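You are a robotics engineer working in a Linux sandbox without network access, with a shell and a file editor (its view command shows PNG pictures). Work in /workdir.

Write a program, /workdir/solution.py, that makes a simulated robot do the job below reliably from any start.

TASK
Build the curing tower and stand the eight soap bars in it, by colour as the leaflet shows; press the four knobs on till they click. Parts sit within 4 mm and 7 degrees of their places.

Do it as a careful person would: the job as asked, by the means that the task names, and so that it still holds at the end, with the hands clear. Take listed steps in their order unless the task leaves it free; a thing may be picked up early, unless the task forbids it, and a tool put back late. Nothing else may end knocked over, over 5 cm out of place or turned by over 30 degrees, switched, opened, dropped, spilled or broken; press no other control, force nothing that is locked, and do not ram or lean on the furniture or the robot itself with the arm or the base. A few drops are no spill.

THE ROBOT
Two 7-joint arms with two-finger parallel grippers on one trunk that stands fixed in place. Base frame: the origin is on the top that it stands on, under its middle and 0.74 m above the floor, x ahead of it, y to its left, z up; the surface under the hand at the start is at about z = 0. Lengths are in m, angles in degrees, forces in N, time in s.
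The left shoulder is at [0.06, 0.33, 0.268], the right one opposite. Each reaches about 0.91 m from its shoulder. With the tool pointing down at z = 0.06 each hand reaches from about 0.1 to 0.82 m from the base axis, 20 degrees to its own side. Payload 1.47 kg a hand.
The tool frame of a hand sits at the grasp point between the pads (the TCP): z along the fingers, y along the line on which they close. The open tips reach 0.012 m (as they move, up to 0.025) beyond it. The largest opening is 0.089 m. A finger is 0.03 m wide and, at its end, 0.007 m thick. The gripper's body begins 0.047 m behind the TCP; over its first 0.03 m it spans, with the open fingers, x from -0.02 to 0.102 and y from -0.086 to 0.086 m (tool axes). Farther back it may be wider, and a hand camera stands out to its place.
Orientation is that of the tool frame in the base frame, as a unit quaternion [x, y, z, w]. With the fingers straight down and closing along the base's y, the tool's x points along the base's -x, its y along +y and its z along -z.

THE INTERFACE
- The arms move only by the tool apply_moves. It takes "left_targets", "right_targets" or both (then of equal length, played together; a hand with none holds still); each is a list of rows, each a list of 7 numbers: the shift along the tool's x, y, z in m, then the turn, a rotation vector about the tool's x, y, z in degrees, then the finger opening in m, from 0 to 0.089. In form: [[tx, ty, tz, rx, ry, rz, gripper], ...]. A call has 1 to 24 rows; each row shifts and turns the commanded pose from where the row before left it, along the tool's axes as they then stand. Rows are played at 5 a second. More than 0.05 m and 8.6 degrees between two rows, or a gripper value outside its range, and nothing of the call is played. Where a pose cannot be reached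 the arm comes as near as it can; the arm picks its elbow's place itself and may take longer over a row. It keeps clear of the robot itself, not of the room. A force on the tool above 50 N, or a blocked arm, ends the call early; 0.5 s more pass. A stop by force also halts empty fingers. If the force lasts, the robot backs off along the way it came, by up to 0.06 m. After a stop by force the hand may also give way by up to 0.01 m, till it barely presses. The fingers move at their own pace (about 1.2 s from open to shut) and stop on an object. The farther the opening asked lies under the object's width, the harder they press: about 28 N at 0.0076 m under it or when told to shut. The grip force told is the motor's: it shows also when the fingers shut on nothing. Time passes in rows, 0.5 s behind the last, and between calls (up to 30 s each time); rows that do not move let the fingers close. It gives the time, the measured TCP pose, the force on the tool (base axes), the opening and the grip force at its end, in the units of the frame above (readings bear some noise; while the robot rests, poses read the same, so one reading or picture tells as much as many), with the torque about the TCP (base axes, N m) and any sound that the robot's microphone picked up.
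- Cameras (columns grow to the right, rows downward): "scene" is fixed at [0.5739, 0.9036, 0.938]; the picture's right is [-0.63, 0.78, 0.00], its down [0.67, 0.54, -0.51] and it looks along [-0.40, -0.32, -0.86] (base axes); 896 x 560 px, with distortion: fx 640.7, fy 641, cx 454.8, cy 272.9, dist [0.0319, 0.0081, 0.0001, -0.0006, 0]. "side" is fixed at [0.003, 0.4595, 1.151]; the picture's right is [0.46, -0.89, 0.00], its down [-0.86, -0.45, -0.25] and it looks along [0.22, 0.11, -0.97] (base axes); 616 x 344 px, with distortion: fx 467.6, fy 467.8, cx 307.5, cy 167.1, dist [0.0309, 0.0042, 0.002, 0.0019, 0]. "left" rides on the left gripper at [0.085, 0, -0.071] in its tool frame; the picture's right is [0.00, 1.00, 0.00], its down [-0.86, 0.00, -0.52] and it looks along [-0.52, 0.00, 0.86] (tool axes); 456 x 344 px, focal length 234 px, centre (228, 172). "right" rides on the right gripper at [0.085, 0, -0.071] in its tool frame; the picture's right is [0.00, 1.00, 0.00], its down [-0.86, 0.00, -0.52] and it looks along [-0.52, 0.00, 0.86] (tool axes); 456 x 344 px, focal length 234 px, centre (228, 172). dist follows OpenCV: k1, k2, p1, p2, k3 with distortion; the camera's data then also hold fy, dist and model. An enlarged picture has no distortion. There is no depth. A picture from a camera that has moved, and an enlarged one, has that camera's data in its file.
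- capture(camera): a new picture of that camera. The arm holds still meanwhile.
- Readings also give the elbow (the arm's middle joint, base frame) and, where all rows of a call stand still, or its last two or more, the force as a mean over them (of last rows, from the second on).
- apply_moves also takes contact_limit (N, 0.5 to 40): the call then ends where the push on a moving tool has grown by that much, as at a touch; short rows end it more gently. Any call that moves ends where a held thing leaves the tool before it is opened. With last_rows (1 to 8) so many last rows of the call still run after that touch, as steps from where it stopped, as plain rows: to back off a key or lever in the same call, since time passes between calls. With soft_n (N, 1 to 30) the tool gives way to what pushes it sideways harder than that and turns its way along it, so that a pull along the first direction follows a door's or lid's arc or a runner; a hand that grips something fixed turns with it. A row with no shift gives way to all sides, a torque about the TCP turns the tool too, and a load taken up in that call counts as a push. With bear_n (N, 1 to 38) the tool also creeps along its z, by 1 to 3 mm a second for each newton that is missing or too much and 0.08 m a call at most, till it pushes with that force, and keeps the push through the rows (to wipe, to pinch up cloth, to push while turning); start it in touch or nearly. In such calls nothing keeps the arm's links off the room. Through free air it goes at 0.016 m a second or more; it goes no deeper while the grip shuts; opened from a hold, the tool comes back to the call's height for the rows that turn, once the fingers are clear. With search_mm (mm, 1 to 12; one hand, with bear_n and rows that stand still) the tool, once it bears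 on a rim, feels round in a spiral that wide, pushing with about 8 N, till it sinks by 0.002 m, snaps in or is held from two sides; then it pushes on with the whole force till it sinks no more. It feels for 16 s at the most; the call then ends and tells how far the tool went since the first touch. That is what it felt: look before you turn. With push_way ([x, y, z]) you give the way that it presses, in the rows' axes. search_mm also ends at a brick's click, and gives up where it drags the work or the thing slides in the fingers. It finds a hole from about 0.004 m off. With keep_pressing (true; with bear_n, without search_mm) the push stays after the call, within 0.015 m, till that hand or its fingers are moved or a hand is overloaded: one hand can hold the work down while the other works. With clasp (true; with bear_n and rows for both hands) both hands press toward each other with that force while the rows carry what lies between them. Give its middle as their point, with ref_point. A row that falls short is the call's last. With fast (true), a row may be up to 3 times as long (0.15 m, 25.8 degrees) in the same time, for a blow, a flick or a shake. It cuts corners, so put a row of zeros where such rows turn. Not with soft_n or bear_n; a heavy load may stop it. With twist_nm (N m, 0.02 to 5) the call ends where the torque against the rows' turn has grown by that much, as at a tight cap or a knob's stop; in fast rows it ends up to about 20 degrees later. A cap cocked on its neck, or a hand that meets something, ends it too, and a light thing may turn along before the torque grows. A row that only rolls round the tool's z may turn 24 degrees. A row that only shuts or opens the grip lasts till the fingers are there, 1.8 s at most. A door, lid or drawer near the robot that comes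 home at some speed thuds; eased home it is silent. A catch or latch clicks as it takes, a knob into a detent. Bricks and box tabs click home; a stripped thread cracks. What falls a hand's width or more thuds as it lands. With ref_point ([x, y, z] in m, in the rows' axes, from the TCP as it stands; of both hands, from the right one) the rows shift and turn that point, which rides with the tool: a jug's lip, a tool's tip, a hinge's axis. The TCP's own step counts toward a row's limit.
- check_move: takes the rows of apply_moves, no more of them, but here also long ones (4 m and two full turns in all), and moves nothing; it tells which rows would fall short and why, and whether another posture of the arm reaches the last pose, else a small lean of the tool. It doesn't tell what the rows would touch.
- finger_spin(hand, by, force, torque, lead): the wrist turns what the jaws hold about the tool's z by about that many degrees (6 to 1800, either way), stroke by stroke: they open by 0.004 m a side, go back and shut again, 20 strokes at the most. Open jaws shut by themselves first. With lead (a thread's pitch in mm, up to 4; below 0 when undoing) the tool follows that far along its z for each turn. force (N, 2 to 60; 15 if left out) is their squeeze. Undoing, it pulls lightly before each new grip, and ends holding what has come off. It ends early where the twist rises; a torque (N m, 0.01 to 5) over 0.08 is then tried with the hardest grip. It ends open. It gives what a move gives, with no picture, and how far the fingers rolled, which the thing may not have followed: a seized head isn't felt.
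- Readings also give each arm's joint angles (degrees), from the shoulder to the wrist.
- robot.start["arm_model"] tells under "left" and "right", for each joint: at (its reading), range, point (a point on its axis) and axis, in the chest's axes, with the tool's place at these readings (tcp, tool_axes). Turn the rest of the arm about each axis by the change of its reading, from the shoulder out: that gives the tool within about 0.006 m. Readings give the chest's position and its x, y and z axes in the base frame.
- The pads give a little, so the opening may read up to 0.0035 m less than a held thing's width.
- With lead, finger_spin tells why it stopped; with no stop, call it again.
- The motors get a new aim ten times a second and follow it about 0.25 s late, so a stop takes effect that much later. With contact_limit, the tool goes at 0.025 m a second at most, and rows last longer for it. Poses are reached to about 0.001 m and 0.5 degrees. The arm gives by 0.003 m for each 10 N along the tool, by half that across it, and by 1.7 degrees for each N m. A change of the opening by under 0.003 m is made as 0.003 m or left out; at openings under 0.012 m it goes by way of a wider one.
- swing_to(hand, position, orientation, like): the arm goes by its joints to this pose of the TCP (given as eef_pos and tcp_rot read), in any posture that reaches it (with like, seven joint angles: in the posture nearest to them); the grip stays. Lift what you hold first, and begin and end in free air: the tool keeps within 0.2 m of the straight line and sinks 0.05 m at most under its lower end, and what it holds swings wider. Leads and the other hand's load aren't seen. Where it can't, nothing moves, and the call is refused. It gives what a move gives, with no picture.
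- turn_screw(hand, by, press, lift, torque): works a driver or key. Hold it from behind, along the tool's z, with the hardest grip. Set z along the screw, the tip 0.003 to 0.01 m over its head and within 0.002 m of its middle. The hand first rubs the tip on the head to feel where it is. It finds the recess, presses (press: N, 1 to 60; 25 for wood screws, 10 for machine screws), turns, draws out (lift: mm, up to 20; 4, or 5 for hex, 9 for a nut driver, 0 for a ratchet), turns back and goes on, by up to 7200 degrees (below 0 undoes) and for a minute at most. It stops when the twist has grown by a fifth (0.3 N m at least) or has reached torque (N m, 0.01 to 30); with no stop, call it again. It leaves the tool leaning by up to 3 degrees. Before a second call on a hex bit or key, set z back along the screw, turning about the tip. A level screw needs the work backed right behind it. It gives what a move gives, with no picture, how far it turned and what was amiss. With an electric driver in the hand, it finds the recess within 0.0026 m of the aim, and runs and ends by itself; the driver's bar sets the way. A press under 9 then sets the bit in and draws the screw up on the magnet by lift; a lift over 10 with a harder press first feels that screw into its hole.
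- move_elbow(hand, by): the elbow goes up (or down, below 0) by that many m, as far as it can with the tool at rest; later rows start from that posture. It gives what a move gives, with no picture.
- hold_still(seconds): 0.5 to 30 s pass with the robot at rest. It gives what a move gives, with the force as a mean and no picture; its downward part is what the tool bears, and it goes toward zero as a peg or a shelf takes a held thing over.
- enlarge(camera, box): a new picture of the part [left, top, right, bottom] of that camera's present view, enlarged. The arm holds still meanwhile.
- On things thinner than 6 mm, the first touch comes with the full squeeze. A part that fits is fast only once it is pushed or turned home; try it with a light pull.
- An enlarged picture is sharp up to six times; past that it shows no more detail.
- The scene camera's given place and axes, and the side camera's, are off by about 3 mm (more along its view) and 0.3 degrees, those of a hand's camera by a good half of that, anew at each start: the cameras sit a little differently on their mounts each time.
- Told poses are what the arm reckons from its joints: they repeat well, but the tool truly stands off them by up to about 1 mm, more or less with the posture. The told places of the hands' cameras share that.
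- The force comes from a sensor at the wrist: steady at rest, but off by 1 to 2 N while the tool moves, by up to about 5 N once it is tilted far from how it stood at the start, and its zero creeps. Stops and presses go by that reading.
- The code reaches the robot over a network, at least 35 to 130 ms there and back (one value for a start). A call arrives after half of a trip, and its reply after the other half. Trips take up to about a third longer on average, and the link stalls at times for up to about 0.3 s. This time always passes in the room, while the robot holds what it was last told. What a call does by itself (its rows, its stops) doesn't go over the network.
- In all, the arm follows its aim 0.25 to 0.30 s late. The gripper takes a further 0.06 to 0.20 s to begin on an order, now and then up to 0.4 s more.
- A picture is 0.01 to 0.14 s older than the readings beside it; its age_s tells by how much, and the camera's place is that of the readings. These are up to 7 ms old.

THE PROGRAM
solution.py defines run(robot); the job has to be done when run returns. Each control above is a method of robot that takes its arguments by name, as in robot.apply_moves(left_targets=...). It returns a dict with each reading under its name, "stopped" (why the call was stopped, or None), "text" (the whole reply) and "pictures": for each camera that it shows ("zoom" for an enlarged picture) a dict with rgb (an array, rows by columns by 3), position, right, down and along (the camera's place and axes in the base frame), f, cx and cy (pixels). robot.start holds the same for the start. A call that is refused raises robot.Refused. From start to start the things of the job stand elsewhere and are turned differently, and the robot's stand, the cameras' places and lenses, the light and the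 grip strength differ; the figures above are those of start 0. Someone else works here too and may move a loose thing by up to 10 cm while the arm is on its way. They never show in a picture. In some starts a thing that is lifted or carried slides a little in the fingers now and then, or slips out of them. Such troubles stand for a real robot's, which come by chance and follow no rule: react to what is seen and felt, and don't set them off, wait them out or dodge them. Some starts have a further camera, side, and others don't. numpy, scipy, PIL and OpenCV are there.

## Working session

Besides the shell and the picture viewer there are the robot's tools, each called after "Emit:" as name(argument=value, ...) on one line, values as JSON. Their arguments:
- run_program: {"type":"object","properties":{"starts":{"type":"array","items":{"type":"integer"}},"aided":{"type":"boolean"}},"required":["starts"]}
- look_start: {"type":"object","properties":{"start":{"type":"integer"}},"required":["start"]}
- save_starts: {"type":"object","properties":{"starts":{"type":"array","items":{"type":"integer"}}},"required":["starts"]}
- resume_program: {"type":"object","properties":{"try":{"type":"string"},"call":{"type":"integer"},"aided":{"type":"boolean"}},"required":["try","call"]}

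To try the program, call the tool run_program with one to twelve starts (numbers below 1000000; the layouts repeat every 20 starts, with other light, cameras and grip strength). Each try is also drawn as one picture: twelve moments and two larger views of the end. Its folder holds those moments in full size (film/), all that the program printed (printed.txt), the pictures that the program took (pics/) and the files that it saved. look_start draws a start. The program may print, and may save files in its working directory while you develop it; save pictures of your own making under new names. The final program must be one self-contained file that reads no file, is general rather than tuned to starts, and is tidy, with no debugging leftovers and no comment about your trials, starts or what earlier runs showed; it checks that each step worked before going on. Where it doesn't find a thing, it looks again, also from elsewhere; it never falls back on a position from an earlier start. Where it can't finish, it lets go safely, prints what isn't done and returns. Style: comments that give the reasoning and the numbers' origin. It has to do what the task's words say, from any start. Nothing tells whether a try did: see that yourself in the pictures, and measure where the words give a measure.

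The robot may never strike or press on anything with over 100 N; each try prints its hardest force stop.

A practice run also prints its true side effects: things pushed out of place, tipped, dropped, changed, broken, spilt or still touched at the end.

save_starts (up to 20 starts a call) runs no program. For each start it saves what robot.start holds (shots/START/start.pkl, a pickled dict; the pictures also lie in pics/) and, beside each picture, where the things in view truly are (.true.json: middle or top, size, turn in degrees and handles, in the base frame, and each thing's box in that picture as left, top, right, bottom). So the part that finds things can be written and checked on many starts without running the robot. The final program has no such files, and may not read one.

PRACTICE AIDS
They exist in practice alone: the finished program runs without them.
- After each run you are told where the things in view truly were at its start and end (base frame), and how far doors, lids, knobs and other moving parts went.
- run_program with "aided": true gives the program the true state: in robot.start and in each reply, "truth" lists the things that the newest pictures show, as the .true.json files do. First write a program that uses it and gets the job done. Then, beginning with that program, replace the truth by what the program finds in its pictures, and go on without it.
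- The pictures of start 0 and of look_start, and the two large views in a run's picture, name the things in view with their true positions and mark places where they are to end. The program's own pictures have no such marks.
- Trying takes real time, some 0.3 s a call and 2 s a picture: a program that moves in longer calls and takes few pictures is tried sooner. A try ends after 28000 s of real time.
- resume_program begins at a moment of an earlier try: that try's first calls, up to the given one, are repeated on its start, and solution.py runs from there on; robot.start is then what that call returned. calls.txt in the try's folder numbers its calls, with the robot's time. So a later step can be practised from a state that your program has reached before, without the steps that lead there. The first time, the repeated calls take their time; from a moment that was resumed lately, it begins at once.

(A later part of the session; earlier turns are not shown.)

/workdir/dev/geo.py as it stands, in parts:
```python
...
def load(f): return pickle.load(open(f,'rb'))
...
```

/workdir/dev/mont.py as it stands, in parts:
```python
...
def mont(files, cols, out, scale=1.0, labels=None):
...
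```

```bash
cd /workdir; ls; ls src dev runs; cat build.sh; cat src/a_head.py src/b_geom.py
```

```text
build.sh
dev
pics
runs
shots
solution.py
src
start0
dev:
body.py
geo.py
kin.py
lib0.py
m_scene0.png
m_scene12.png
m_scene18.png
m_scene6.png
mont.py
ov.py
sol.py
t_dims.py
v.png
v2.png

runs:
002_start0
003_start0
004_start0
005_start0
006_start0
007_start20
007_start21
007_start22
007_start23
007_start24
007_start25
007_start26
007_start27
007_start28
007_start29
008_start30
008_start31
008_start32
008_start33
008_start34
008_start35
008_start36
008_start37
008_start38
008_start39

src:
a_head.py
b_geom.py
#!/bin/bash
cd /workdir; python3 - "$@" <<'P'
import glob,sys
txt='\n\n\n'.join(open(f).read().strip('\n') for f in sorted(glob.glob('src/*.py')))+'\n'
open('dev/sol.py','w').write(txt)
if len(sys.argv)>1:
    open('solution.py','w').write(txt+''.join('\n\n'+open(f).read() for f in sys.argv[1:] if f!='final'))
P
"""Builds the soap curing tower."""
import itertools
from dataclasses import dataclass, field
from functools import lru_cache

import cv2
import numpy as np
from numpy.linalg import inv, norm
from scipy.spatial import ConvexHull
from scipy.spatial.transform import Rotation

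MM = 0.001
X, Y, Z = np.eye(3)
# ---------------------------------------------------------------- poses and solids
# A pose is a 4 x 4 matrix; lengths are in m and angles in degrees.

def shift(x=0.0, y=0.0, z=0.0):
    pose = np.eye(4)
    pose[:3, 3] = x, y, z
    return pose


def turn(axis, degrees=1.0):
    pose = np.eye(4)
    pose[:3, :3] = Rotation.from_rotvec(np.asarray(axis) * degrees, degrees=True).as_matrix()
    return pose


def carry(pose, points):
    """Points given in the frame of the pose (or of a stack of poses), in its parent's."""
    points = np.asarray(points)
    if points.ndim == 1:
        return pose[..., :3, :3] @ points + pose[..., :3, 3]
    return points @ np.swapaxes(pose[..., :3, :3], -1, -2) + pose[..., None, :3, 3]


def turn_of(pose):
    """The rotation vector of a pose, in degrees."""
    return Rotation.from_matrix(pose[:3, :3]).as_rotvec(degrees=True)


def tilt_of(pose):
    return np.degrees(np.arccos(np.clip(pose[2, 2], -1, 1)))


def circle(radius, z, centre=(0.0, 0.0), sides=32):
    angle = np.arange(sides) * 2 * np.pi / sides
    return np.c_[centre[0] + radius * np.cos(angle), centre[1] + radius * np.sin(angle),
                 np.full(sides, z)]


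class Solid:
    """A convex solid: its corners, its bounding planes and its edges."""

    def __init__(self, points):
        points = np.asarray(points, float)
        hull = ConvexHull(points)
        normals = hull.equations[:, :3]
        self.corners = points[hull.vertices]
        self.planes = np.unique(hull.equations.round(6), axis=0)
        edges = [(*points[np.delete(hull.simplices[i], k)], normals[i], normals[j])
                 for i, neighbours in enumerate(hull.neighbors) for k, j in enumerate(neighbours)
                 if i < j and normals[i] @ normals[j] < 0.99999]
        # For each edge: its two ends and the normals of its two faces.
        self.edges = np.array(edges)


def box(xs, ys, zs):
    """A box from its extents in mm."""
    return Solid(np.array(list(itertools.product(xs, ys, zs))) * MM)


def lathe(profile, sides=32):
    """A solid of revolution about z from (radius, height) pairs in mm."""
    return Solid(np.vstack([circle(r * MM, z * MM, sides=sides) for r, z in profile]))


class Crowd:
    """Many solids, each with its pose, for distance and line-of-sight tests."""

    def __init__(self, members):
        planes = [solid.planes @ inv(pose) for solid, pose in members]
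        self.planes = np.vstack(planes).astype(np.float32)
        self.first = np.cumsum([0] + [len(p) for p in planes[:-1]])

    def _heights(self, points):
        return self.planes[:, :3] @ np.asarray(points, np.float32).T + self.planes[:, 3:]

    def distance(self, points):
        """From each point to the nearest solid; near corners it errs on the small side."""
        heights = self._heights(points.reshape(-1, 3))
        nearest = np.min([part.max(0) for part in np.split(heights, self.first[1:])], axis=0)
        return nearest.reshape(points.shape[:-1])

    def hides(self, eye, points, margin):
        """Whether a solid, grown by the margin, is in the way from the eye to each point."""
        start, end = self._heights([eye]) - margin, self._heights(points) - margin
        hidden = np.zeros(len(points), bool)
        for a, b in zip(np.split(start, self.first[1:]), np.split(end, self.first[1:])):
            outside = a[:, 0] > 0
            if outside.any():
                crossing = a / np.where(a == b, 1e-9, a - b)
                enters = np.where(b[outside] < 0, crossing[outside], 2).max(0)
                leaves = np.where(b[~outside] > 0, crossing[~outside], 1).min(0, initial=1)
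                hidden |= enters < leaves
        return hidden
```

```bash
cd /workdir; cat dev/kin.py dev/body.py dev/geo.py dev/mont.py dev/lib0.py
```

```text
import numpy as np
from scipy.spatial.transform import Rotation as Rot
SH={'left':np.array([0.06,0.33,0.268]),'right':np.array([0.06,-0.33,0.268])}
SG={'left':np.array([-1,1,-1,1,-1,1,-1.]),'right':np.ones(7)}
UP=np.array([0.0525,0,0.293]); FO=np.array([-0.0775,0,0.3425]); HA=np.array([-0.076,0,0.247])
LO=np.radians([-175,-116,-175,-3,-175,-95,-175]); HI=np.radians([175,118,175,181,175,178,175])
FLIP=np.diag([-1.,-1,1])
def rz(a):
    a=np.asarray(a,float);c,s,o=np.cos(a),np.sin(a),np.zeros_like(a)
    return np.stack([c,-s,o,s,c,o,o,o,o+1],-1).reshape(a.shape+(3,3))
def ry(a):
    a=np.asarray(a,float);c,s,o=np.cos(a),np.sin(a),np.zeros_like(a)
    return np.stack([c,o,s,o,o+1,o,-s,o,c],-1).reshape(a.shape+(3,3))
def fk(side,q):
    q=np.asarray(q)*SG[side]; R=[rz(q[...,0])]
    for j in range(1,7): R.append(R[-1]@(ry if j%2 else rz)(q[...,j]))
    S=np.broadcast_to(SH[side],q.shape[:-1]+(3,)); E=S+R[2]@UP; W=E+R[3]@FO; T=W+R[5]@HA
    R[6]=R[6]@FLIP
    return R,[S,S,E,E,W,W,T]
def ik(side,p,R,q7):
    """p (...,3), R (...,3,3), q7 (...) -> q (2,...,7), NaN where none"""
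    R6=R@FLIP@rz(-q7*SG[side][6]); d=p-R6@HA-SH[side]
    L=np.linalg.norm(d,axis=-1); a,b=np.linalg.norm(UP),np.linalg.norm(FO)
    with np.errstate(invalid='ignore'):
        q4=np.arccos((L*L-a*a-b*b)/(2*a*b))+np.arctan2(UP[0],UP[2])-np.arctan2(FO[0],FO[2])
        d4=np.einsum('...ji,j->...i',ry(q4),UP)+FO
        d6=np.einsum('...ji,...j->...i',R6,d)
        ph=np.arctan2(-d6[...,0],d6[...,2]); dq=np.arccos(d4[...,2]/np.hypot(d6[...,0],d6[...,2]))
    out=[]
    for s in (1,-1):
        q6=ph+s*dq; d5=np.einsum('...ij,...j->...i',ry(q6),d6)
        q5=np.arctan2(d4[...,1],d4[...,0])-np.arctan2(d5[...,1],d5[...,0])
        R3=R6@ry(-q6)@rz(-q5)@ry(-q4)
        for t in (1,-1):
            q2=t*np.arccos(np.clip(R3[...,2,2],-1,1))
            q1=np.arctan2(t*R3[...,1,2],t*R3[...,0,2]); q3=np.arctan2(t*R3[...,2,1],-t*R3[...,2,0])
            q=np.stack([q1,q2,q3,q4,q5,q6,q7*SG[side][6]+0*q1],-1)*SG[side]
            w=(q+np.pi)%(2*np.pi)-np.pi; w[...,3]=q4
            w[~((w>=LO)&(w<=HI)).all(-1)]=np.nan
            out.append(w)
    return np.array(out)
def natural(side,p,R):
    q=ik(side,np.array(p),R,np.radians(np.arange(-170,171,2.))).reshape(-1,7); q=q[np.isfinite(q[:,0])]
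    if not len(q): return None
    c=q[:,2]**2+0.3*q[:,4]**2+0.02*(q**2).sum(1)
    return q[np.argmin(c)]
from kin import *
# link index, x,y,z, r   (frames: R[j], origin P[j])
LINKS=np.array([
 [0,0,0,-0.075,0.048],[0,0,0,0,0.052],
 [1,0,-0.07,0,0.052],[1,0,-0.075,0.06,0.048],[1,0,-0.06,0.12,0.05],[1,0,0,0.125,0.05],[1,0,0,0.175,0.048],
 [2,-0.04,0,-0.07,0.048],[2,0,0,0,0.052],
 [3,0,0.07,0,0.052],[3,-0.035,0.065,0.05,0.048],[3,-0.07,0.04,0.085,0.046],[3,-0.0775,0,0.1,0.046],[3,-0.0775,0,0.16,0.044],
 [4,0,0.01,-0.14,0.04],[4,0,0.05,-0.095,0.036],[4,0,0.065,-0.045,0.036],[4,0,0.06,0,0.04],
 [5,0,0,0,0.046],[5,-0.04,0,0.0,0.042],[5,-0.076,0,0.0,0.042],[5,-0.076,0,0.05,0.04]])
def spheres(side,q,L=LINKS):
    R,P=fk(side,q); m=np.array([1,1 if side=='left' else -1,1])
    return np.stack([P[int(l[0])]+R[int(l[0])]@(l[1:4]*m) for l in L],-2),L[:,4]
import numpy as np, cv2, pickle
def load(f): return pickle.load(open(f,'rb'))
def proj(pic,P):
    d=np.asarray(P)-pic['position']; z=d@pic['along']
    return np.stack([pic['cx']+pic['f']*(d@pic['right'])/z,pic['cy']+pic['f']*(d@pic['down'])/z],-1)
def ray(pic,u,v,flip=False):
    if flip: u,v=455-u,343-v
    return pic['along']+pic['right']*(u-pic['cx'])/pic['f']+pic['down']*(v-pic['cy'])/pic['f']
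def hit(pic,u,v,axis,val,flip=False):
    r=ray(pic,u,v,flip); return pic['position']+r*(val-pic['position'][axis])/r[axis]
def rect(pic,c,yaw,z,U,V,res):
    a=np.radians(yaw); eu=np.array([np.cos(a),np.sin(a),0]); ev=np.array([-np.sin(a),np.cos(a),0])
    uu,vv=np.meshgrid(np.arange(-U,U,res),np.arange(-V,V,res))
    P=np.array([c[0],c[1],z])+uu[...,None]*eu+vv[...,None]*ev
    p=proj(pic,P).astype(np.float32)
    return cv2.remap(pic['rgb'][:,:,::-1].copy(),p[...,0],p[...,1],cv2.INTER_CUBIC)
import cv2, numpy as np, sys, os
def mont(files, cols, out, scale=1.0, labels=None):
    ims=[]
    for i,f in enumerate(files):
        im=cv2.imread(f) if isinstance(f,str) else f
        if im is None: im=np.zeros((100,100,3),np.uint8)
        im=cv2.resize(im,None,fx=scale,fy=scale,interpolation=cv2.INTER_AREA if scale<1 else cv2.INTER_CUBIC)
        if labels: cv2.putText(im,str(labels[i]),(5,20),0,0.7,(0,255,255),2)
        ims.append(im)
    h=max(i.shape[0] for i in ims); w=max(i.shape[1] for i in ims)
    rows=(len(ims)+cols-1)//cols
    M=np.zeros((rows*h,cols*w,3),np.uint8)
    for k,im in enumerate(ims):
        r,c=divmod(k,cols); M[r*h:r*h+im.shape[0],c*w:c*w+im.shape[1]]=im
    cv2.imwrite(out,M)
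if __name__=='__main__':
    for j in range(0,20,6):
        ids=list(range(j,min(j+6,20)))
        mont([f'shots/{i}/pics/000_scene.png' for i in ids],2,f'dev/m_scene{j}.png',0.9,ids)
import numpy as np, cv2, json, pickle
from scipy.spatial.transform import Rotation as Rot
def down(yaw=0.,tilt=0.):
    # tool down; yaw about base z; tilt about the tool's y
    R0=np.diag([-1.,1.,-1.])
    return Rot.from_euler('z',yaw,degrees=True).as_matrix()@R0@Rot.from_euler('y',tilt,degrees=True).as_matrix()
class Arm:
    def __init__(s,robot,side):
        s.r=robot; s.side=side; s.take(robot.start); s.g=0.089
    def take(s,d):
        s.last=d
        s.p=np.array(d[s.side+'_eef_pos']); s.R=Rot.from_quat(d[s.side+'_tcp_rot']).as_matrix()
    def rows(s,p,R,g,step=0.045,rstep=8):
        rv=Rot.from_matrix(s.R.T@R).as_rotvec()
        n=int(max(1,np.ceil(np.linalg.norm(p-s.p)/step),np.ceil(np.degrees(np.linalg.norm(rv))/rstep)))
        out=[];Rc=s.R.copy()
        for i in range(n):
            out.append([*(Rc.T@(p-s.p)/n),*np.degrees(rv/n),g]); Rc=Rc@Rot.from_rotvec(rv/n).as_matrix()
        return [[float(v) for v in r] for r in out]
    def go(s,p,R=None,g=None,step=0.045,**kw):
        p=np.array(p,float); R=s.R if R is None else R; s.g=s.g if g is None else g
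        rows=s.rows(p,R,s.g,step)
        for i in range(0,len(rows),24):
            d=s.r.apply_moves(**{s.side+'_targets':rows[i:i+24]},**kw); s.take(d)
            if d['stopped']: print('STOP',d['stopped']); break
        return d
def save(name,pic):
    cv2.imwrite(name+'.png',pic['rgb'][:,:,::-1]); pickle.dump(pic,open(name+'.pkl','wb'))
```

View /workdir/start0/pics/000_scene.png

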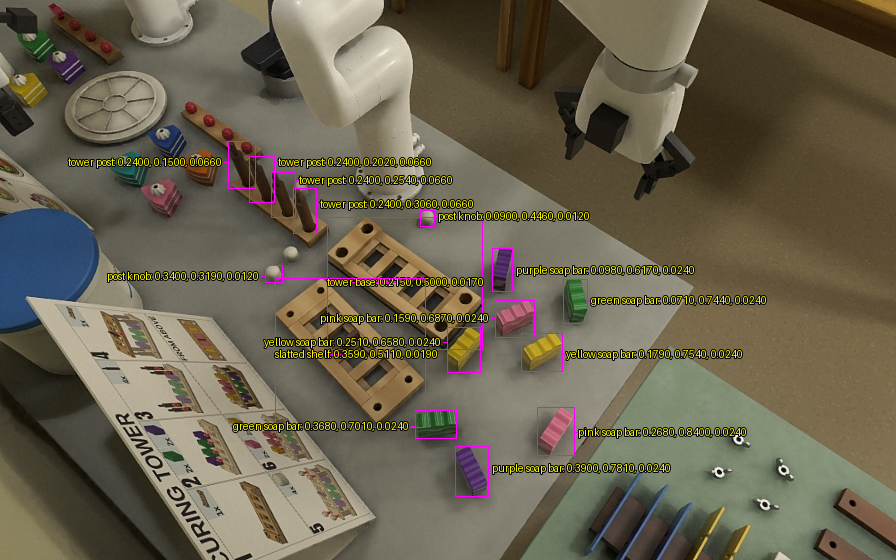

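```bash
cd /workdir; cat solution.py; cat dev/t_dims.py; cat shots/0/pics/000_scene.true.json | head -c 3000; python3 -c "
import sys; sys.path.insert(0,'dev')
from geo import *
d=load('runs/007_start20/L1.pkl'); print(d.keys()); print(d['truth']); print(d['read'].keys())
s=load('runs/007_start20/start.pkl'); print(s.keys()); print({k:(list(v.keys())) for k,v in s['pictures'].items()})
"
```

```text
import numpy as np, cv2, json, pickle
from scipy.spatial.transform import Rotation as Rot
def down(yaw=0.,tilt=0.):
    # tool down; yaw about base z; tilt about the tool's y
    R0=np.diag([-1.,1.,-1.])
    return Rot.from_euler('z',yaw,degrees=True).as_matrix()@R0@Rot.from_euler('y',tilt,degrees=True).as_matrix()
class Arm:
    def __init__(s,robot,side):
        s.r=robot; s.side=side; s.take(robot.start); s.g=0.089
    def take(s,d):
        s.last=d
        s.p=np.array(d[s.side+'_eef_pos']); s.R=Rot.from_quat(d[s.side+'_tcp_rot']).as_matrix()
    def rows(s,p,R,g,step=0.045,rstep=8):
        rv=Rot.from_matrix(s.R.T@R).as_rotvec()
        n=int(max(1,np.ceil(np.linalg.norm(p-s.p)/step),np.ceil(np.degrees(np.linalg.norm(rv))/rstep)))
        out=[];Rc=s.R.copy()
        for i in range(n):
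            out.append([*(Rc.T@(p-s.p)/n),*np.degrees(rv/n),g]); Rc=Rc@Rot.from_rotvec(rv/n).as_matrix()
        return [[float(v) for v in r] for r in out]
    def go(s,p,R=None,g=None,step=0.045,**kw):
        p=np.array(p,float); R=s.R if R is None else R; s.g=s.g if g is None else g
        rows=s.rows(p,R,s.g,step)
        for i in range(0,len(rows),24):
            d=s.r.apply_moves(**{s.side+'_targets':rows[i:i+24]},**kw); s.take(d)
            if d['stopped']: print('STOP',d['stopped']); break
        return d
def save(name,pic):
    cv2.imwrite(name+'.png',pic['rgb'][:,:,::-1]); pickle.dump(pic,open(name+'.pkl','wb'))
import numpy as np
from scipy.spatial.transform import Rotation as Rot
SH={'left':np.array([0.06,0.33,0.268]),'right':np.array([0.06,-0.33,0.268])}
SG={'left':np.array([-1,1,-1,1,-1,1,-1.]),'right':np.ones(7)}
UP=np.array([0.0525,0,0.293]); FO=np.array([-0.0775,0,0.3425]); HA=np.array([-0.076,0,0.247])
LO=np.radians([-175,-116,-175,-3,-175,-95,-175]); HI=np.radians([175,118,175,181,175,178,175])
FLIP=np.diag([-1.,-1,1])
def rz(a):
    a=np.asarray(a,float);c,s,o=np.cos(a),np.sin(a),np.zeros_like(a)
    return np.stack([c,-s,o,s,c,o,o,o,o+1],-1).reshape(a.shape+(3,3))
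def ry(a):
    a=np.asarray(a,float);c,s,o=np.cos(a),np.sin(a),np.zeros_like(a)
    return np.stack([c,o,s,o,o+1,o,-s,o,c],-1).reshape(a.shape+(3,3))
def fk(side,q):
    q=np.asarray(q)*SG[side]; R=[rz(q[...,0])]
    for j in range(1,7): R.append(R[-1]@(ry if j%2 else rz)(q[...,j]))
    S=np.broadcast_to(SH[side],q.shape[:-1]+(3,)); E=S+R[2]@UP; W=E+R[3]@FO; T=W+R[5]@HA
    R[6]=R[6]@FLIP
    return R,[S,S,E,E,W,W,T]
def ik(side,p,R,q7):
    """p (...,3), R (...,3,3), q7 (...) -> q (2,...,7), NaN where none"""
    R6=R@FLIP@rz(-q7*SG[side][6]); d=p-R6@HA-SH[side]
    L=np.linalg.norm(d,axis=-1); a,b=np.linalg.norm(UP),np.linalg.norm(FO)
    with np.errstate(invalid='ignore'):
        q4=np.arccos((L*L-a*a-b*b)/(2*a*b))+np.arctan2(UP[0],UP[2])-np.arctan2(FO[0],FO[2])
        d4=np.einsum('...ji,j->...i',ry(q4),UP)+FO
        d6=np.einsum('...ji,...j->...i',R6,d)
        ph=np.arctan2(-d6[...,0],d6[...,2]); dq=np.arccos(d4[...,2]/np.hypot(d6[...,0],d6[...,2]))
    out=[]
    for s in (1,-1):
        q6=ph+s*dq; d5=np.einsum('...ij,...j->...i',ry(q6),d6)
        q5=np.arctan2(d4[...,1],d4[...,0])-np.arctan2(d5[...,1],d5[...,0])
        R3=R6@ry(-q6)@rz(-q5)@ry(-q4)
        for t in (1,-1):
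            q2=t*np.arccos(np.clip(R3[...,2,2],-1,1))
            q1=np.arctan2(t*R3[...,1,2],t*R3[...,0,2]); q3=np.arctan2(t*R3[...,2,1],-t*R3[...,2,0])
            q=np.stack([q1,q2,q3,q4,q5,q6,q7*SG[side][6]+0*q1],-1)*SG[side]
            w=(q+np.pi)%(2*np.pi)-np.pi; w[...,3]=q4
            w[~((w>=LO)&(w<=HI)).all(-1)]=np.nan
            out.append(w)
    return np.array(out)
def natural(side,p,R):
    q=ik(side,np.array(p),R,np.radians(np.arange(-170,171,2.))).reshape(-1,7); q=q[np.isfinite(q[:,0])]
    if not len(q): return None
    c=q[:,2]**2+0.3*q[:,4]**2+0.02*(q**2).sum(1)
    return q[np.argmin(c)]
CR=np.array([[0,1,0],[-0.856,0,-0.517],[-0.517,0,0.856]]).T
def lookpose(c,t,dn):
    c=np.array(c);a=np.array(t)-c;a/=np.linalg.norm(a);d=np.array([np.cos(np.radians(dn)),np.sin(np.radians(dn)),0]);d-=a*(a@d);d/=np.linalg.norm(d)
    R=Rot.from_matrix(np.c_[np.cross(d,a),d,a]@CR.T).as_matrix(); return c-R@[0.085,0,-0.071],R
def run(robot):
    def swing(side,p,R):
        q=natural(side,p,R)
        d=robot.swing_to(hand=side,position=list(map(float,p)),orientation=[float(v) for v in Rot.from_matrix(R).as_quat()],like=[float(v) for v in np.degrees(q)])
        if d['stopped']: print(d['stopped'])
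        last[side]={k:v for k,v in d.items() if k not in('pictures','truth','text')}
        return d
    def shot(side,name):
        d=robot.capture(camera=side); p=d['pictures'][side]; p['truth']=d.get('truth'); p['read']={k:v for k,v in d.items() if k not in('pictures','truth','text')}
        pickle.dump(p,open(name+'.pkl','wb'))
    def tips(side,name):
        for k,b in enumerate(([80,190,171,259],[285,190,376,259])):
            d=robot.enlarge(camera=side,box=b); p=d['pictures']['zoom']; p['keys']=list(d); p['read']=last[side]
            pickle.dump(p,open(f'{name}{k}.pkl','wb'))
    last={}
    pickle.dump(robot.start,open('start.pkl','wb'))
    swing('right',[0.4,-0.4,0.36],down(170))
    for i,v in enumerate([((0.25,0.72,0.42),(0.2,0.64,0),-120),((0.38,0.45,0.42),(0.28,0.42,0),-160),((0.38,0.15,0.42),(0.28,0.18,0),155)]):
        swing('left',*lookpose(*v)); shot('left',f'L{i}')
        if i==0: tips('left','tipL')
    swing('left',[0.33,0.45,0.34],down(60)); swing('left',[0.33,0.45,0.34],down(0,-10)); shot('left','L3')
    swing('left',[0.07,0.73,0.34],down(0))
    for i,v in enumerate([((0.25,-0.12,0.42),(0.14,-0.08,0),-160),((0.22,0.1,0.42),(0.12,0.12,0),-150)]):
        swing('right',*lookpose(*v)); shot('right',f'R{i}')
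        if i==1: tips('right','tipR')
# multi-view edge measurement of the dimensions, with the camera's mounting free
import sys; sys.path.insert(0,'dev')
from sol import *; from geo import load
from scipy.optimize import least_squares
from scipy.ndimage import map_coordinates, gaussian_filter1d
np.set_printoptions(precision=2,suppress=True,linewidth=160)
d='runs/004_start0/'
def cam(p):
    T=np.eye(4); T[:3,:3]=Rotation.from_matrix(np.c_[p['right'],p['down'],p['along']]).as_matrix(); T[:3,3]=p['position']; return T
def proj(p,C,P):
    Q=carry(inv(C),P); return Q[:,:2]/Q[:,2:]*p['f']+[p['cx'],p['cy']]
def seg(a,b,n): t=np.linspace(.15,.85,n)[:,None]; return np.array(a)*(1-t)+np.array(b)*t, np.tile(np.array(b,float)-a,(n,1))
def model(k,D):
    out=[]
    for su in(1,-1):
        for sv in(1,-1):
            a=np.arange(24)*np.pi/12; out.append((np.c_[su*D['hu']+D['hr']*np.cos(a),sv*D['hv']+D['hr']*np.sin(a),0*a+D['hz']],np.c_[-np.sin(a),np.cos(a),0*a],'hole'))
            out.append((*seg([su*92,sv*D['W'],D['top']],[su*124,sv*D['W'],D['top']],8),'side'))
            out.append((*seg([0,sv*D['W'],D['deck']],[su*85,sv*D['W'],D['deck']],12),'rail'))
        out.append((*seg([su*D['L'],-48,D['top']],[su*D['L'],48,D['top']],14),'end'))
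        for c in (D['s1'],D['s2']):
            for e in(1,-1):
                out.append((*seg([su*c+e*D['sw'],-22,D['deck']],[su*c+e*D['sw'],22,D['deck']],10),'slotlong'))
                out.append((*seg([su*c-11,e*D['sl'],D['deck']],[su*c+11,e*D['sl'],D['deck']],5),'slotend'))
    return np.vstack([o[0] for o in out])*MM,np.vstack([o[1] for o in out]),sum([[o[2]]*len(o[0]) for o in out],[])
D0={'base':dict(hu=109,hv=32,hr=10.5,hz=33.3,W=48,L=126,top=34,deck=24,s1=24,s2=66,sw=11.7,sl=28.7),'shelf':dict(hu=109,hv=32,hr=5.5,hz=17.3,W=48,L=126,top=18,deck=18,s1=24,s2=66,sw=11.7,sl=28.7)}
FREE={'base':['hu','hv','hr','hz','W','L','top','deck','s1','s2','sw','sl'],'shelf':['hu','hv','hr','hz','W','L','deck','s1','s2','sw','sl']}
P0={'base':shift(.215,.5)@turn(Z,90),'shelf':shift(.359,.511)@turn(Z,83)}
V={'base':[d+n for n in('baseA','baseA0','baseA1','baseA2','baseB')]+['runs/002_start0/c0','runs/002_start0/c1'],'shelf':[d+n for n in('shelfA','shelfA0','shelfA1','shelfA2','shelfB')]+['runs/002_start0/c0']}
pics={k:[load(f+'.pkl') for f in v] for k,v in V.items()}
def unpack(x):
    D={k:dict(D0[k]) for k in D0}; i=12
    for k in D:
        for n in FREE[k]: D[k][n]+=x[i]; i+=1
    D['shelf']['top']=D['shelf']['deck']
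    return D,{'base':P0['base']@shift(*x[6:8]*MM)@turn(Z,x[8]),'shelf':P0['shelf']@shift(*x[9:11]*MM)@turn(Z,x[11])},shift(*x[:3]*MM)@turn(x[3:6])
x=np.zeros(12+sum(map(len,FREE.values())))
for R in (2.5,1.5,1.0,.7,.7):
    D,T,E=unpack(x); obs=[]
    for k in D:
        P,t,lab=model(k,D[k])
        for p in pics[k]:
            C=cam(p)@E; W=carry(T[k],P); u=proj(p,C,W); tt=proj(p,C,carry(T[k],P+t/norm(t,axis=1)[:,None]*1e-4))-u; n=np.c_[-tt[:,1],tt[:,0]]; n/=norm(n,axis=1)[:,None]
            sc=p['f']/carry(inv(C),W)[:,2]*MM; s=np.linspace(-1,1,41)[None]*(R*sc[:,None]+1)
            q=u[:,None]+n[:,None]*s[...,None]; im=cv2.GaussianBlur(p['rgb'].astype(np.float32),(0,0),.7)
            g=norm(np.stack([map_coordinates(im[...,c],[q[...,1]+.5*n[:,1:],q[...,0]+.5*n[:,:1]],order=3)-map_coordinates(im[...,c],[q[...,1]-.5*n[:,1:],q[...,0]-.5*n[:,:1]],order=3) for c in range(3)],-1),axis=-1)
            j=g.argmax(1); ok=(j>0)&(j<40)&(g.max(1)>6)&(u>6).all(1)&(u<[450,338]).all(1)
            obs.append((k,p,ok,q[np.arange(len(j)),j][ok],n[ok],sc[ok],np.array(lab)[ok]))
    def res(x):
        D,T,E=unpack(x); M={k:carry(T[k],model(k,D[k])[0]) for k in D}
        return np.concatenate([((proj(p,cam(p)@E,M[k][ok])-q)*n).sum(1)/sc for k,p,ok,q,n,sc,lab in obs]+[x[:3]*.05,x[3:6]*1.0,x[12:]*.05])
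    x=least_squares(res,x,loss='cauchy',f_scale=.25).x
D,T,E=unpack(x); print(x[:12]); 
for k in D: print(k,{a:round(float(b),2) for a,b in D[k].items()})
r=res(x); i=0
for k,p,ok,q,n,sc,lab in obs:
    rr=r[i:i+len(q)]; i+=len(q); print(k,len(q),{str(l):round(float(np.median(abs(rr[lab==l]))),2) for l in set(lab)})
{"time_s": 0.0, "things": [{"name": "tower base", "centre": [0.215, 0.5, 0.017], "size": [0.256, 0.1, 0.034], "yaw": -90.0, "tilt": 0, "foot_top_z": [0.0, 0.034], "box": [327, 217, 482, 349]}, {"name": "slatted shelf", "centre": [0.359, 0.511, 0.019], "size": [0.252, 0.096, 0.038], "yaw": -97.0, "tilt": 0, "foot_top_z": [0.0, 0.038], "box": [275, 278, 425, 427]}, {"name": "tower post", "centre": [0.24, 0.306, 0.066], "size": [0.02, 0.02, 0.12], "yaw": -90.0, "tilt": 0, "foot_top_z": [0.006, 0.126], "box": [293, 188, 316, 233]}, {"name": "tower post", "centre": [0.24, 0.254, 0.066], "size": [0.02, 0.02, 0.12], "yaw": -90.0, "tilt": 0, "foot_top_z": [0.006, 0.126], "box": [271, 172, 295, 217]}, {"name": "tower post", "centre": [0.24, 0.202, 0.066], "size": [0.02, 0.02, 0.12], "yaw": -90.0, "tilt": 0, "foot_top_z": [0.006, 0.126], "box": [249, 156, 274, 202]}, {"name": "tower post", "centre": [0.24, 0.15, 0.066], "size": [0.02, 0.02, 0.12], "yaw": -90.0, "tilt": 0, "foot_top_z": [0.006, 0.126], "box": [228, 141, 255, 188]}, {"name": "purple soap bar", "centre": [0.098, 0.617, 0.024], "size": [0.022, 0.056, 0.048], "yaw": -63.0, "tilt": 0, "foot_top_z": [0.0, 0.048], "box": [492, 248, 512, 291]}, {"name": "green soap bar", "centre": [0.368, 0.701, 0.024], "size": [0.022, 0.056, 0.048], "yaw": -133.0, "tilt": 0, "foot_top_z": [0.0, 0.048], "box": [415, 410, 456, 438]}, {"name": "green soap bar", "centre": [0.071, 0.744, 0.024], "size": [0.022, 0.056, 0.048], "yaw":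 135.0, "tilt": 0, "foot_top_z": [0.0, 0.048], "box": [563, 279, 587, 323]}, {"name": "purple soap bar", "centre": [0.39, 0.781, 0.024], "size": [0.022, 0.056, 0.048], "yaw": 155.0, "tilt": 0, "foot_top_z": [0.0, 0.048], "box": [455, 446, 488, 496]}, {"name": "yellow soap bar", "centre": [0.179, 0.754, 0.024], "size": [0.022, 0.056, 0.048], "yaw": -112.0, "tilt": 0, "foot_top_z": [0.0, 0.048], "box": [521, 333, 562, 371]}, {"name": "pink soap bar", "centre": [0.268, 0.84, 0.024], "size": [0.022, 0.056, 0.048], "yaw": -87.0, "tilt": 0, "foot_top_z": [0.0, 0.048], "box": [537, 407, 574, 455]}, {"name": "pink soap bar", "centre": [0.159, 0.687, 0.024], "size": [0.022, 0.056, 0.048], "yaw": -115.0, "tilt": 0, "foot_top_z": [0.0, 0.048], "box": [495, 300, 534, 337]}, {"name": "yellow soap bar", "centre": [0.251, 0.658, 0.024], "size": [0.022, 0.056, 0.048], "yaw": -89.0, "tilt": 0, "foot_top_z": [0.0, 0.048], "box": [447, 327, 480, 372]}, {"name": "post knob", "centre": [0.09, 0.446, 0.012], "size": [0.023, 0.023, 0.023], "yaw": 23.0, "tilt": 0, "foot_top_z": [0.0, 0.023], "box": [420, 210, 434, 226]}, {"name": "post knob", "centre": [0.34, 0.319, 0.012], "size": [0.023, 0.023, 0.023], "yaw": -11.0, "tilt": 0, "foot_top_z": [0.0, 0.023], "box": [265, 265, 282, 282]}]}dict_keys(['position', 'right', 'down', 'along', 'f', 'cx', 'cy', 'age_s', 'rgb', 'truth', 'read'])
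[{'name': 'tower base', 'centre': [0.215, 0.5, 0.017], 'size': [0.256, 0.1, 0.034], 'yaw': -90.0, 'tilt': 0, 'foot_top_z': [0.0, 0.034]}, {'name': 'slatted shelf', 'centre': [0.359, 0.511, 0.019], 'size': [0.252, 0.096, 0.038], 'yaw': -97.0, 'tilt': 0, 'foot_top_z': [0.0, 0.038]}, {'name': 'tower post', 'centre': [0.24, 0.306, 0.066], 'size': [0.02, 0.02, 0.12], 'yaw': -90.0, 'tilt': 0, 'foot_top_z': [0.006, 0.126]}, {'name': 'tower post', 'centre': [0.24, 0.254, 0.066], 'size': [0.02, 0.02, 0.12], 'yaw': -90.0, 'tilt': 0, 'foot_top_z': [0.006, 0.126]}, {'name': 'tower post', 'centre': [0.24, 0.202, 0.066], 'size': [0.02, 0.02, 0.12], 'yaw': -90.0, 'tilt': 0, 'foot_top_z': [0.006, 0.126]}, {'name': 'tower post', 'centre': [0.24, 0.15, 0.066], 'size': [0.02, 0.02, 0.12], 'yaw': -90.0, 'tilt': 0, 'foot_top_z': [0.006, 0.126]}, {'name': 'purple soap bar', 'centre': [0.098, 0.617, 0.024], 'size': [0.022, 0.056, 0.048], 'yaw': -63.0, 'tilt': 0, 'foot_top_z': [0.0, 0.048]}, {'name': 'green soap bar', 'centre': [0.368, 0.701, 0.024], 'size': [0.022, 0.056, 0.048], 'yaw': -133.0, 'tilt': 0, 'foot_top_z': [0.0, 0.048]}, {'name': 'green soap bar', 'centre': [0.071, 0.744, 0.024], 'size': [0.022, 0.056, 0.048], 'yaw': 135.0, 'tilt': 0, 'foot_top_z': [0.0, 0.048]}, {'name': 'purple soap bar', 'centre': [0.39, 0.781, 0.024], 'size': [0.022, 0.056, 0.048], 'yaw': 155.0, 'tilt': 0, 'foot_top_z': [0.0, 0.048]}, {'name': 'yellow soap bar', 'centre': [0.179, 0.754, 0.024], 'size': [0.022, 0.056, 0.048], 'yaw': -112.0, 'tilt': 0, 'foot_top_z': [0.0, 0.048]}, {'name': 'pink soap bar', 'centre': [0.268, 0.84, 0.024], 'size': [0.022, 0.056, 0.048], 'yaw': -87.0, 'tilt': 0, 'foot_top_z': [0.0, 0.048]}, {'name': 'pink soap bar', 'centre': [0.159, 0.687, 0.024], 'size': [0.022, 0.056, 0.048], 'yaw':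 -115.0, 'tilt': 0, 'foot_top_z': [0.0, 0.048]}, {'name': 'yellow soap bar', 'centre': [0.251, 0.658, 0.024], 'size': [0.022, 0.056, 0.048], 'yaw': -89.0, 'tilt': 0, 'foot_top_z': [0.0, 0.048]}, {'name': 'post knob', 'centre': [0.09, 0.446, 0.012], 'size': [0.023, 0.023, 0.023], 'yaw': 23.0, 'tilt': 0, 'foot_top_z': [0.0, 0.023]}, {'name': 'post knob', 'centre': [0.34, 0.319, 0.012], 'size': [0.023, 0.023, 0.023], 'yaw': -11.0, 'tilt': 0, 'foot_top_z': [0.0, 0.023]}]
dict_keys(['stopped', 'taken'])
dict_keys(['stopped', 'text', 'time_s', 'left_eef_pos', 'left_tcp_rot', 'left_wrist_force', 'left_wrist_torque', 'left_grip_width', 'left_grip_force', 'left_joint angles', 'left_elbow', 'right_eef_pos', 'right_tcp_rot', 'right_wrist_force', 'right_wrist_torque', 'right_grip_width', 'right_grip_force', 'right_joint angles', 'right_elbow', 'chest position', 'chest axes', 'truth', 'pictures', 'arm_model'])
{'scene': ['position', 'right', 'down', 'along', 'f', 'cx', 'cy', 'fy', 'dist', 'model', 'age_s', 'rgb'], 'right': ['position', 'right', 'down', 'along', 'f', 'cx', 'cy', 'age_s', 'rgb'], 'left': ['position', 'right', 'down', 'along', 'f', 'cx', 'cy', 'age_s', 'rgb'], 'side': ['position', 'right', 'down', 'along', 'f', 'cx', 'cy', 'fy', 'dist', 'model', 'age_s', 'rgb']}
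```

```bash
cd /workdir; cat > dev/m1.py <<'E'
import sys; sys.path.insert(0,'dev')
from geo import *; from mont import mont
import glob
def rd(n): return glob.glob(f'runs/00[78]_start{n}')[0]
ims=[];lab=[]
for n in map(int,sys.argv[1].split(',')):
    for v in sys.argv[2].split(','):
        ims.append(load(f'{rd(n)}/{v}.pkl')['rgb'][:,:,::-1].copy()); lab.append(f'{n}{v}')
mont(ims,int(sys.argv[3]),'dev/v.png',1.0,lab)
E
python3 dev/m1.py 22,25,31,38 L0,L1,L2,R1 4
```

```text
(no output)
```

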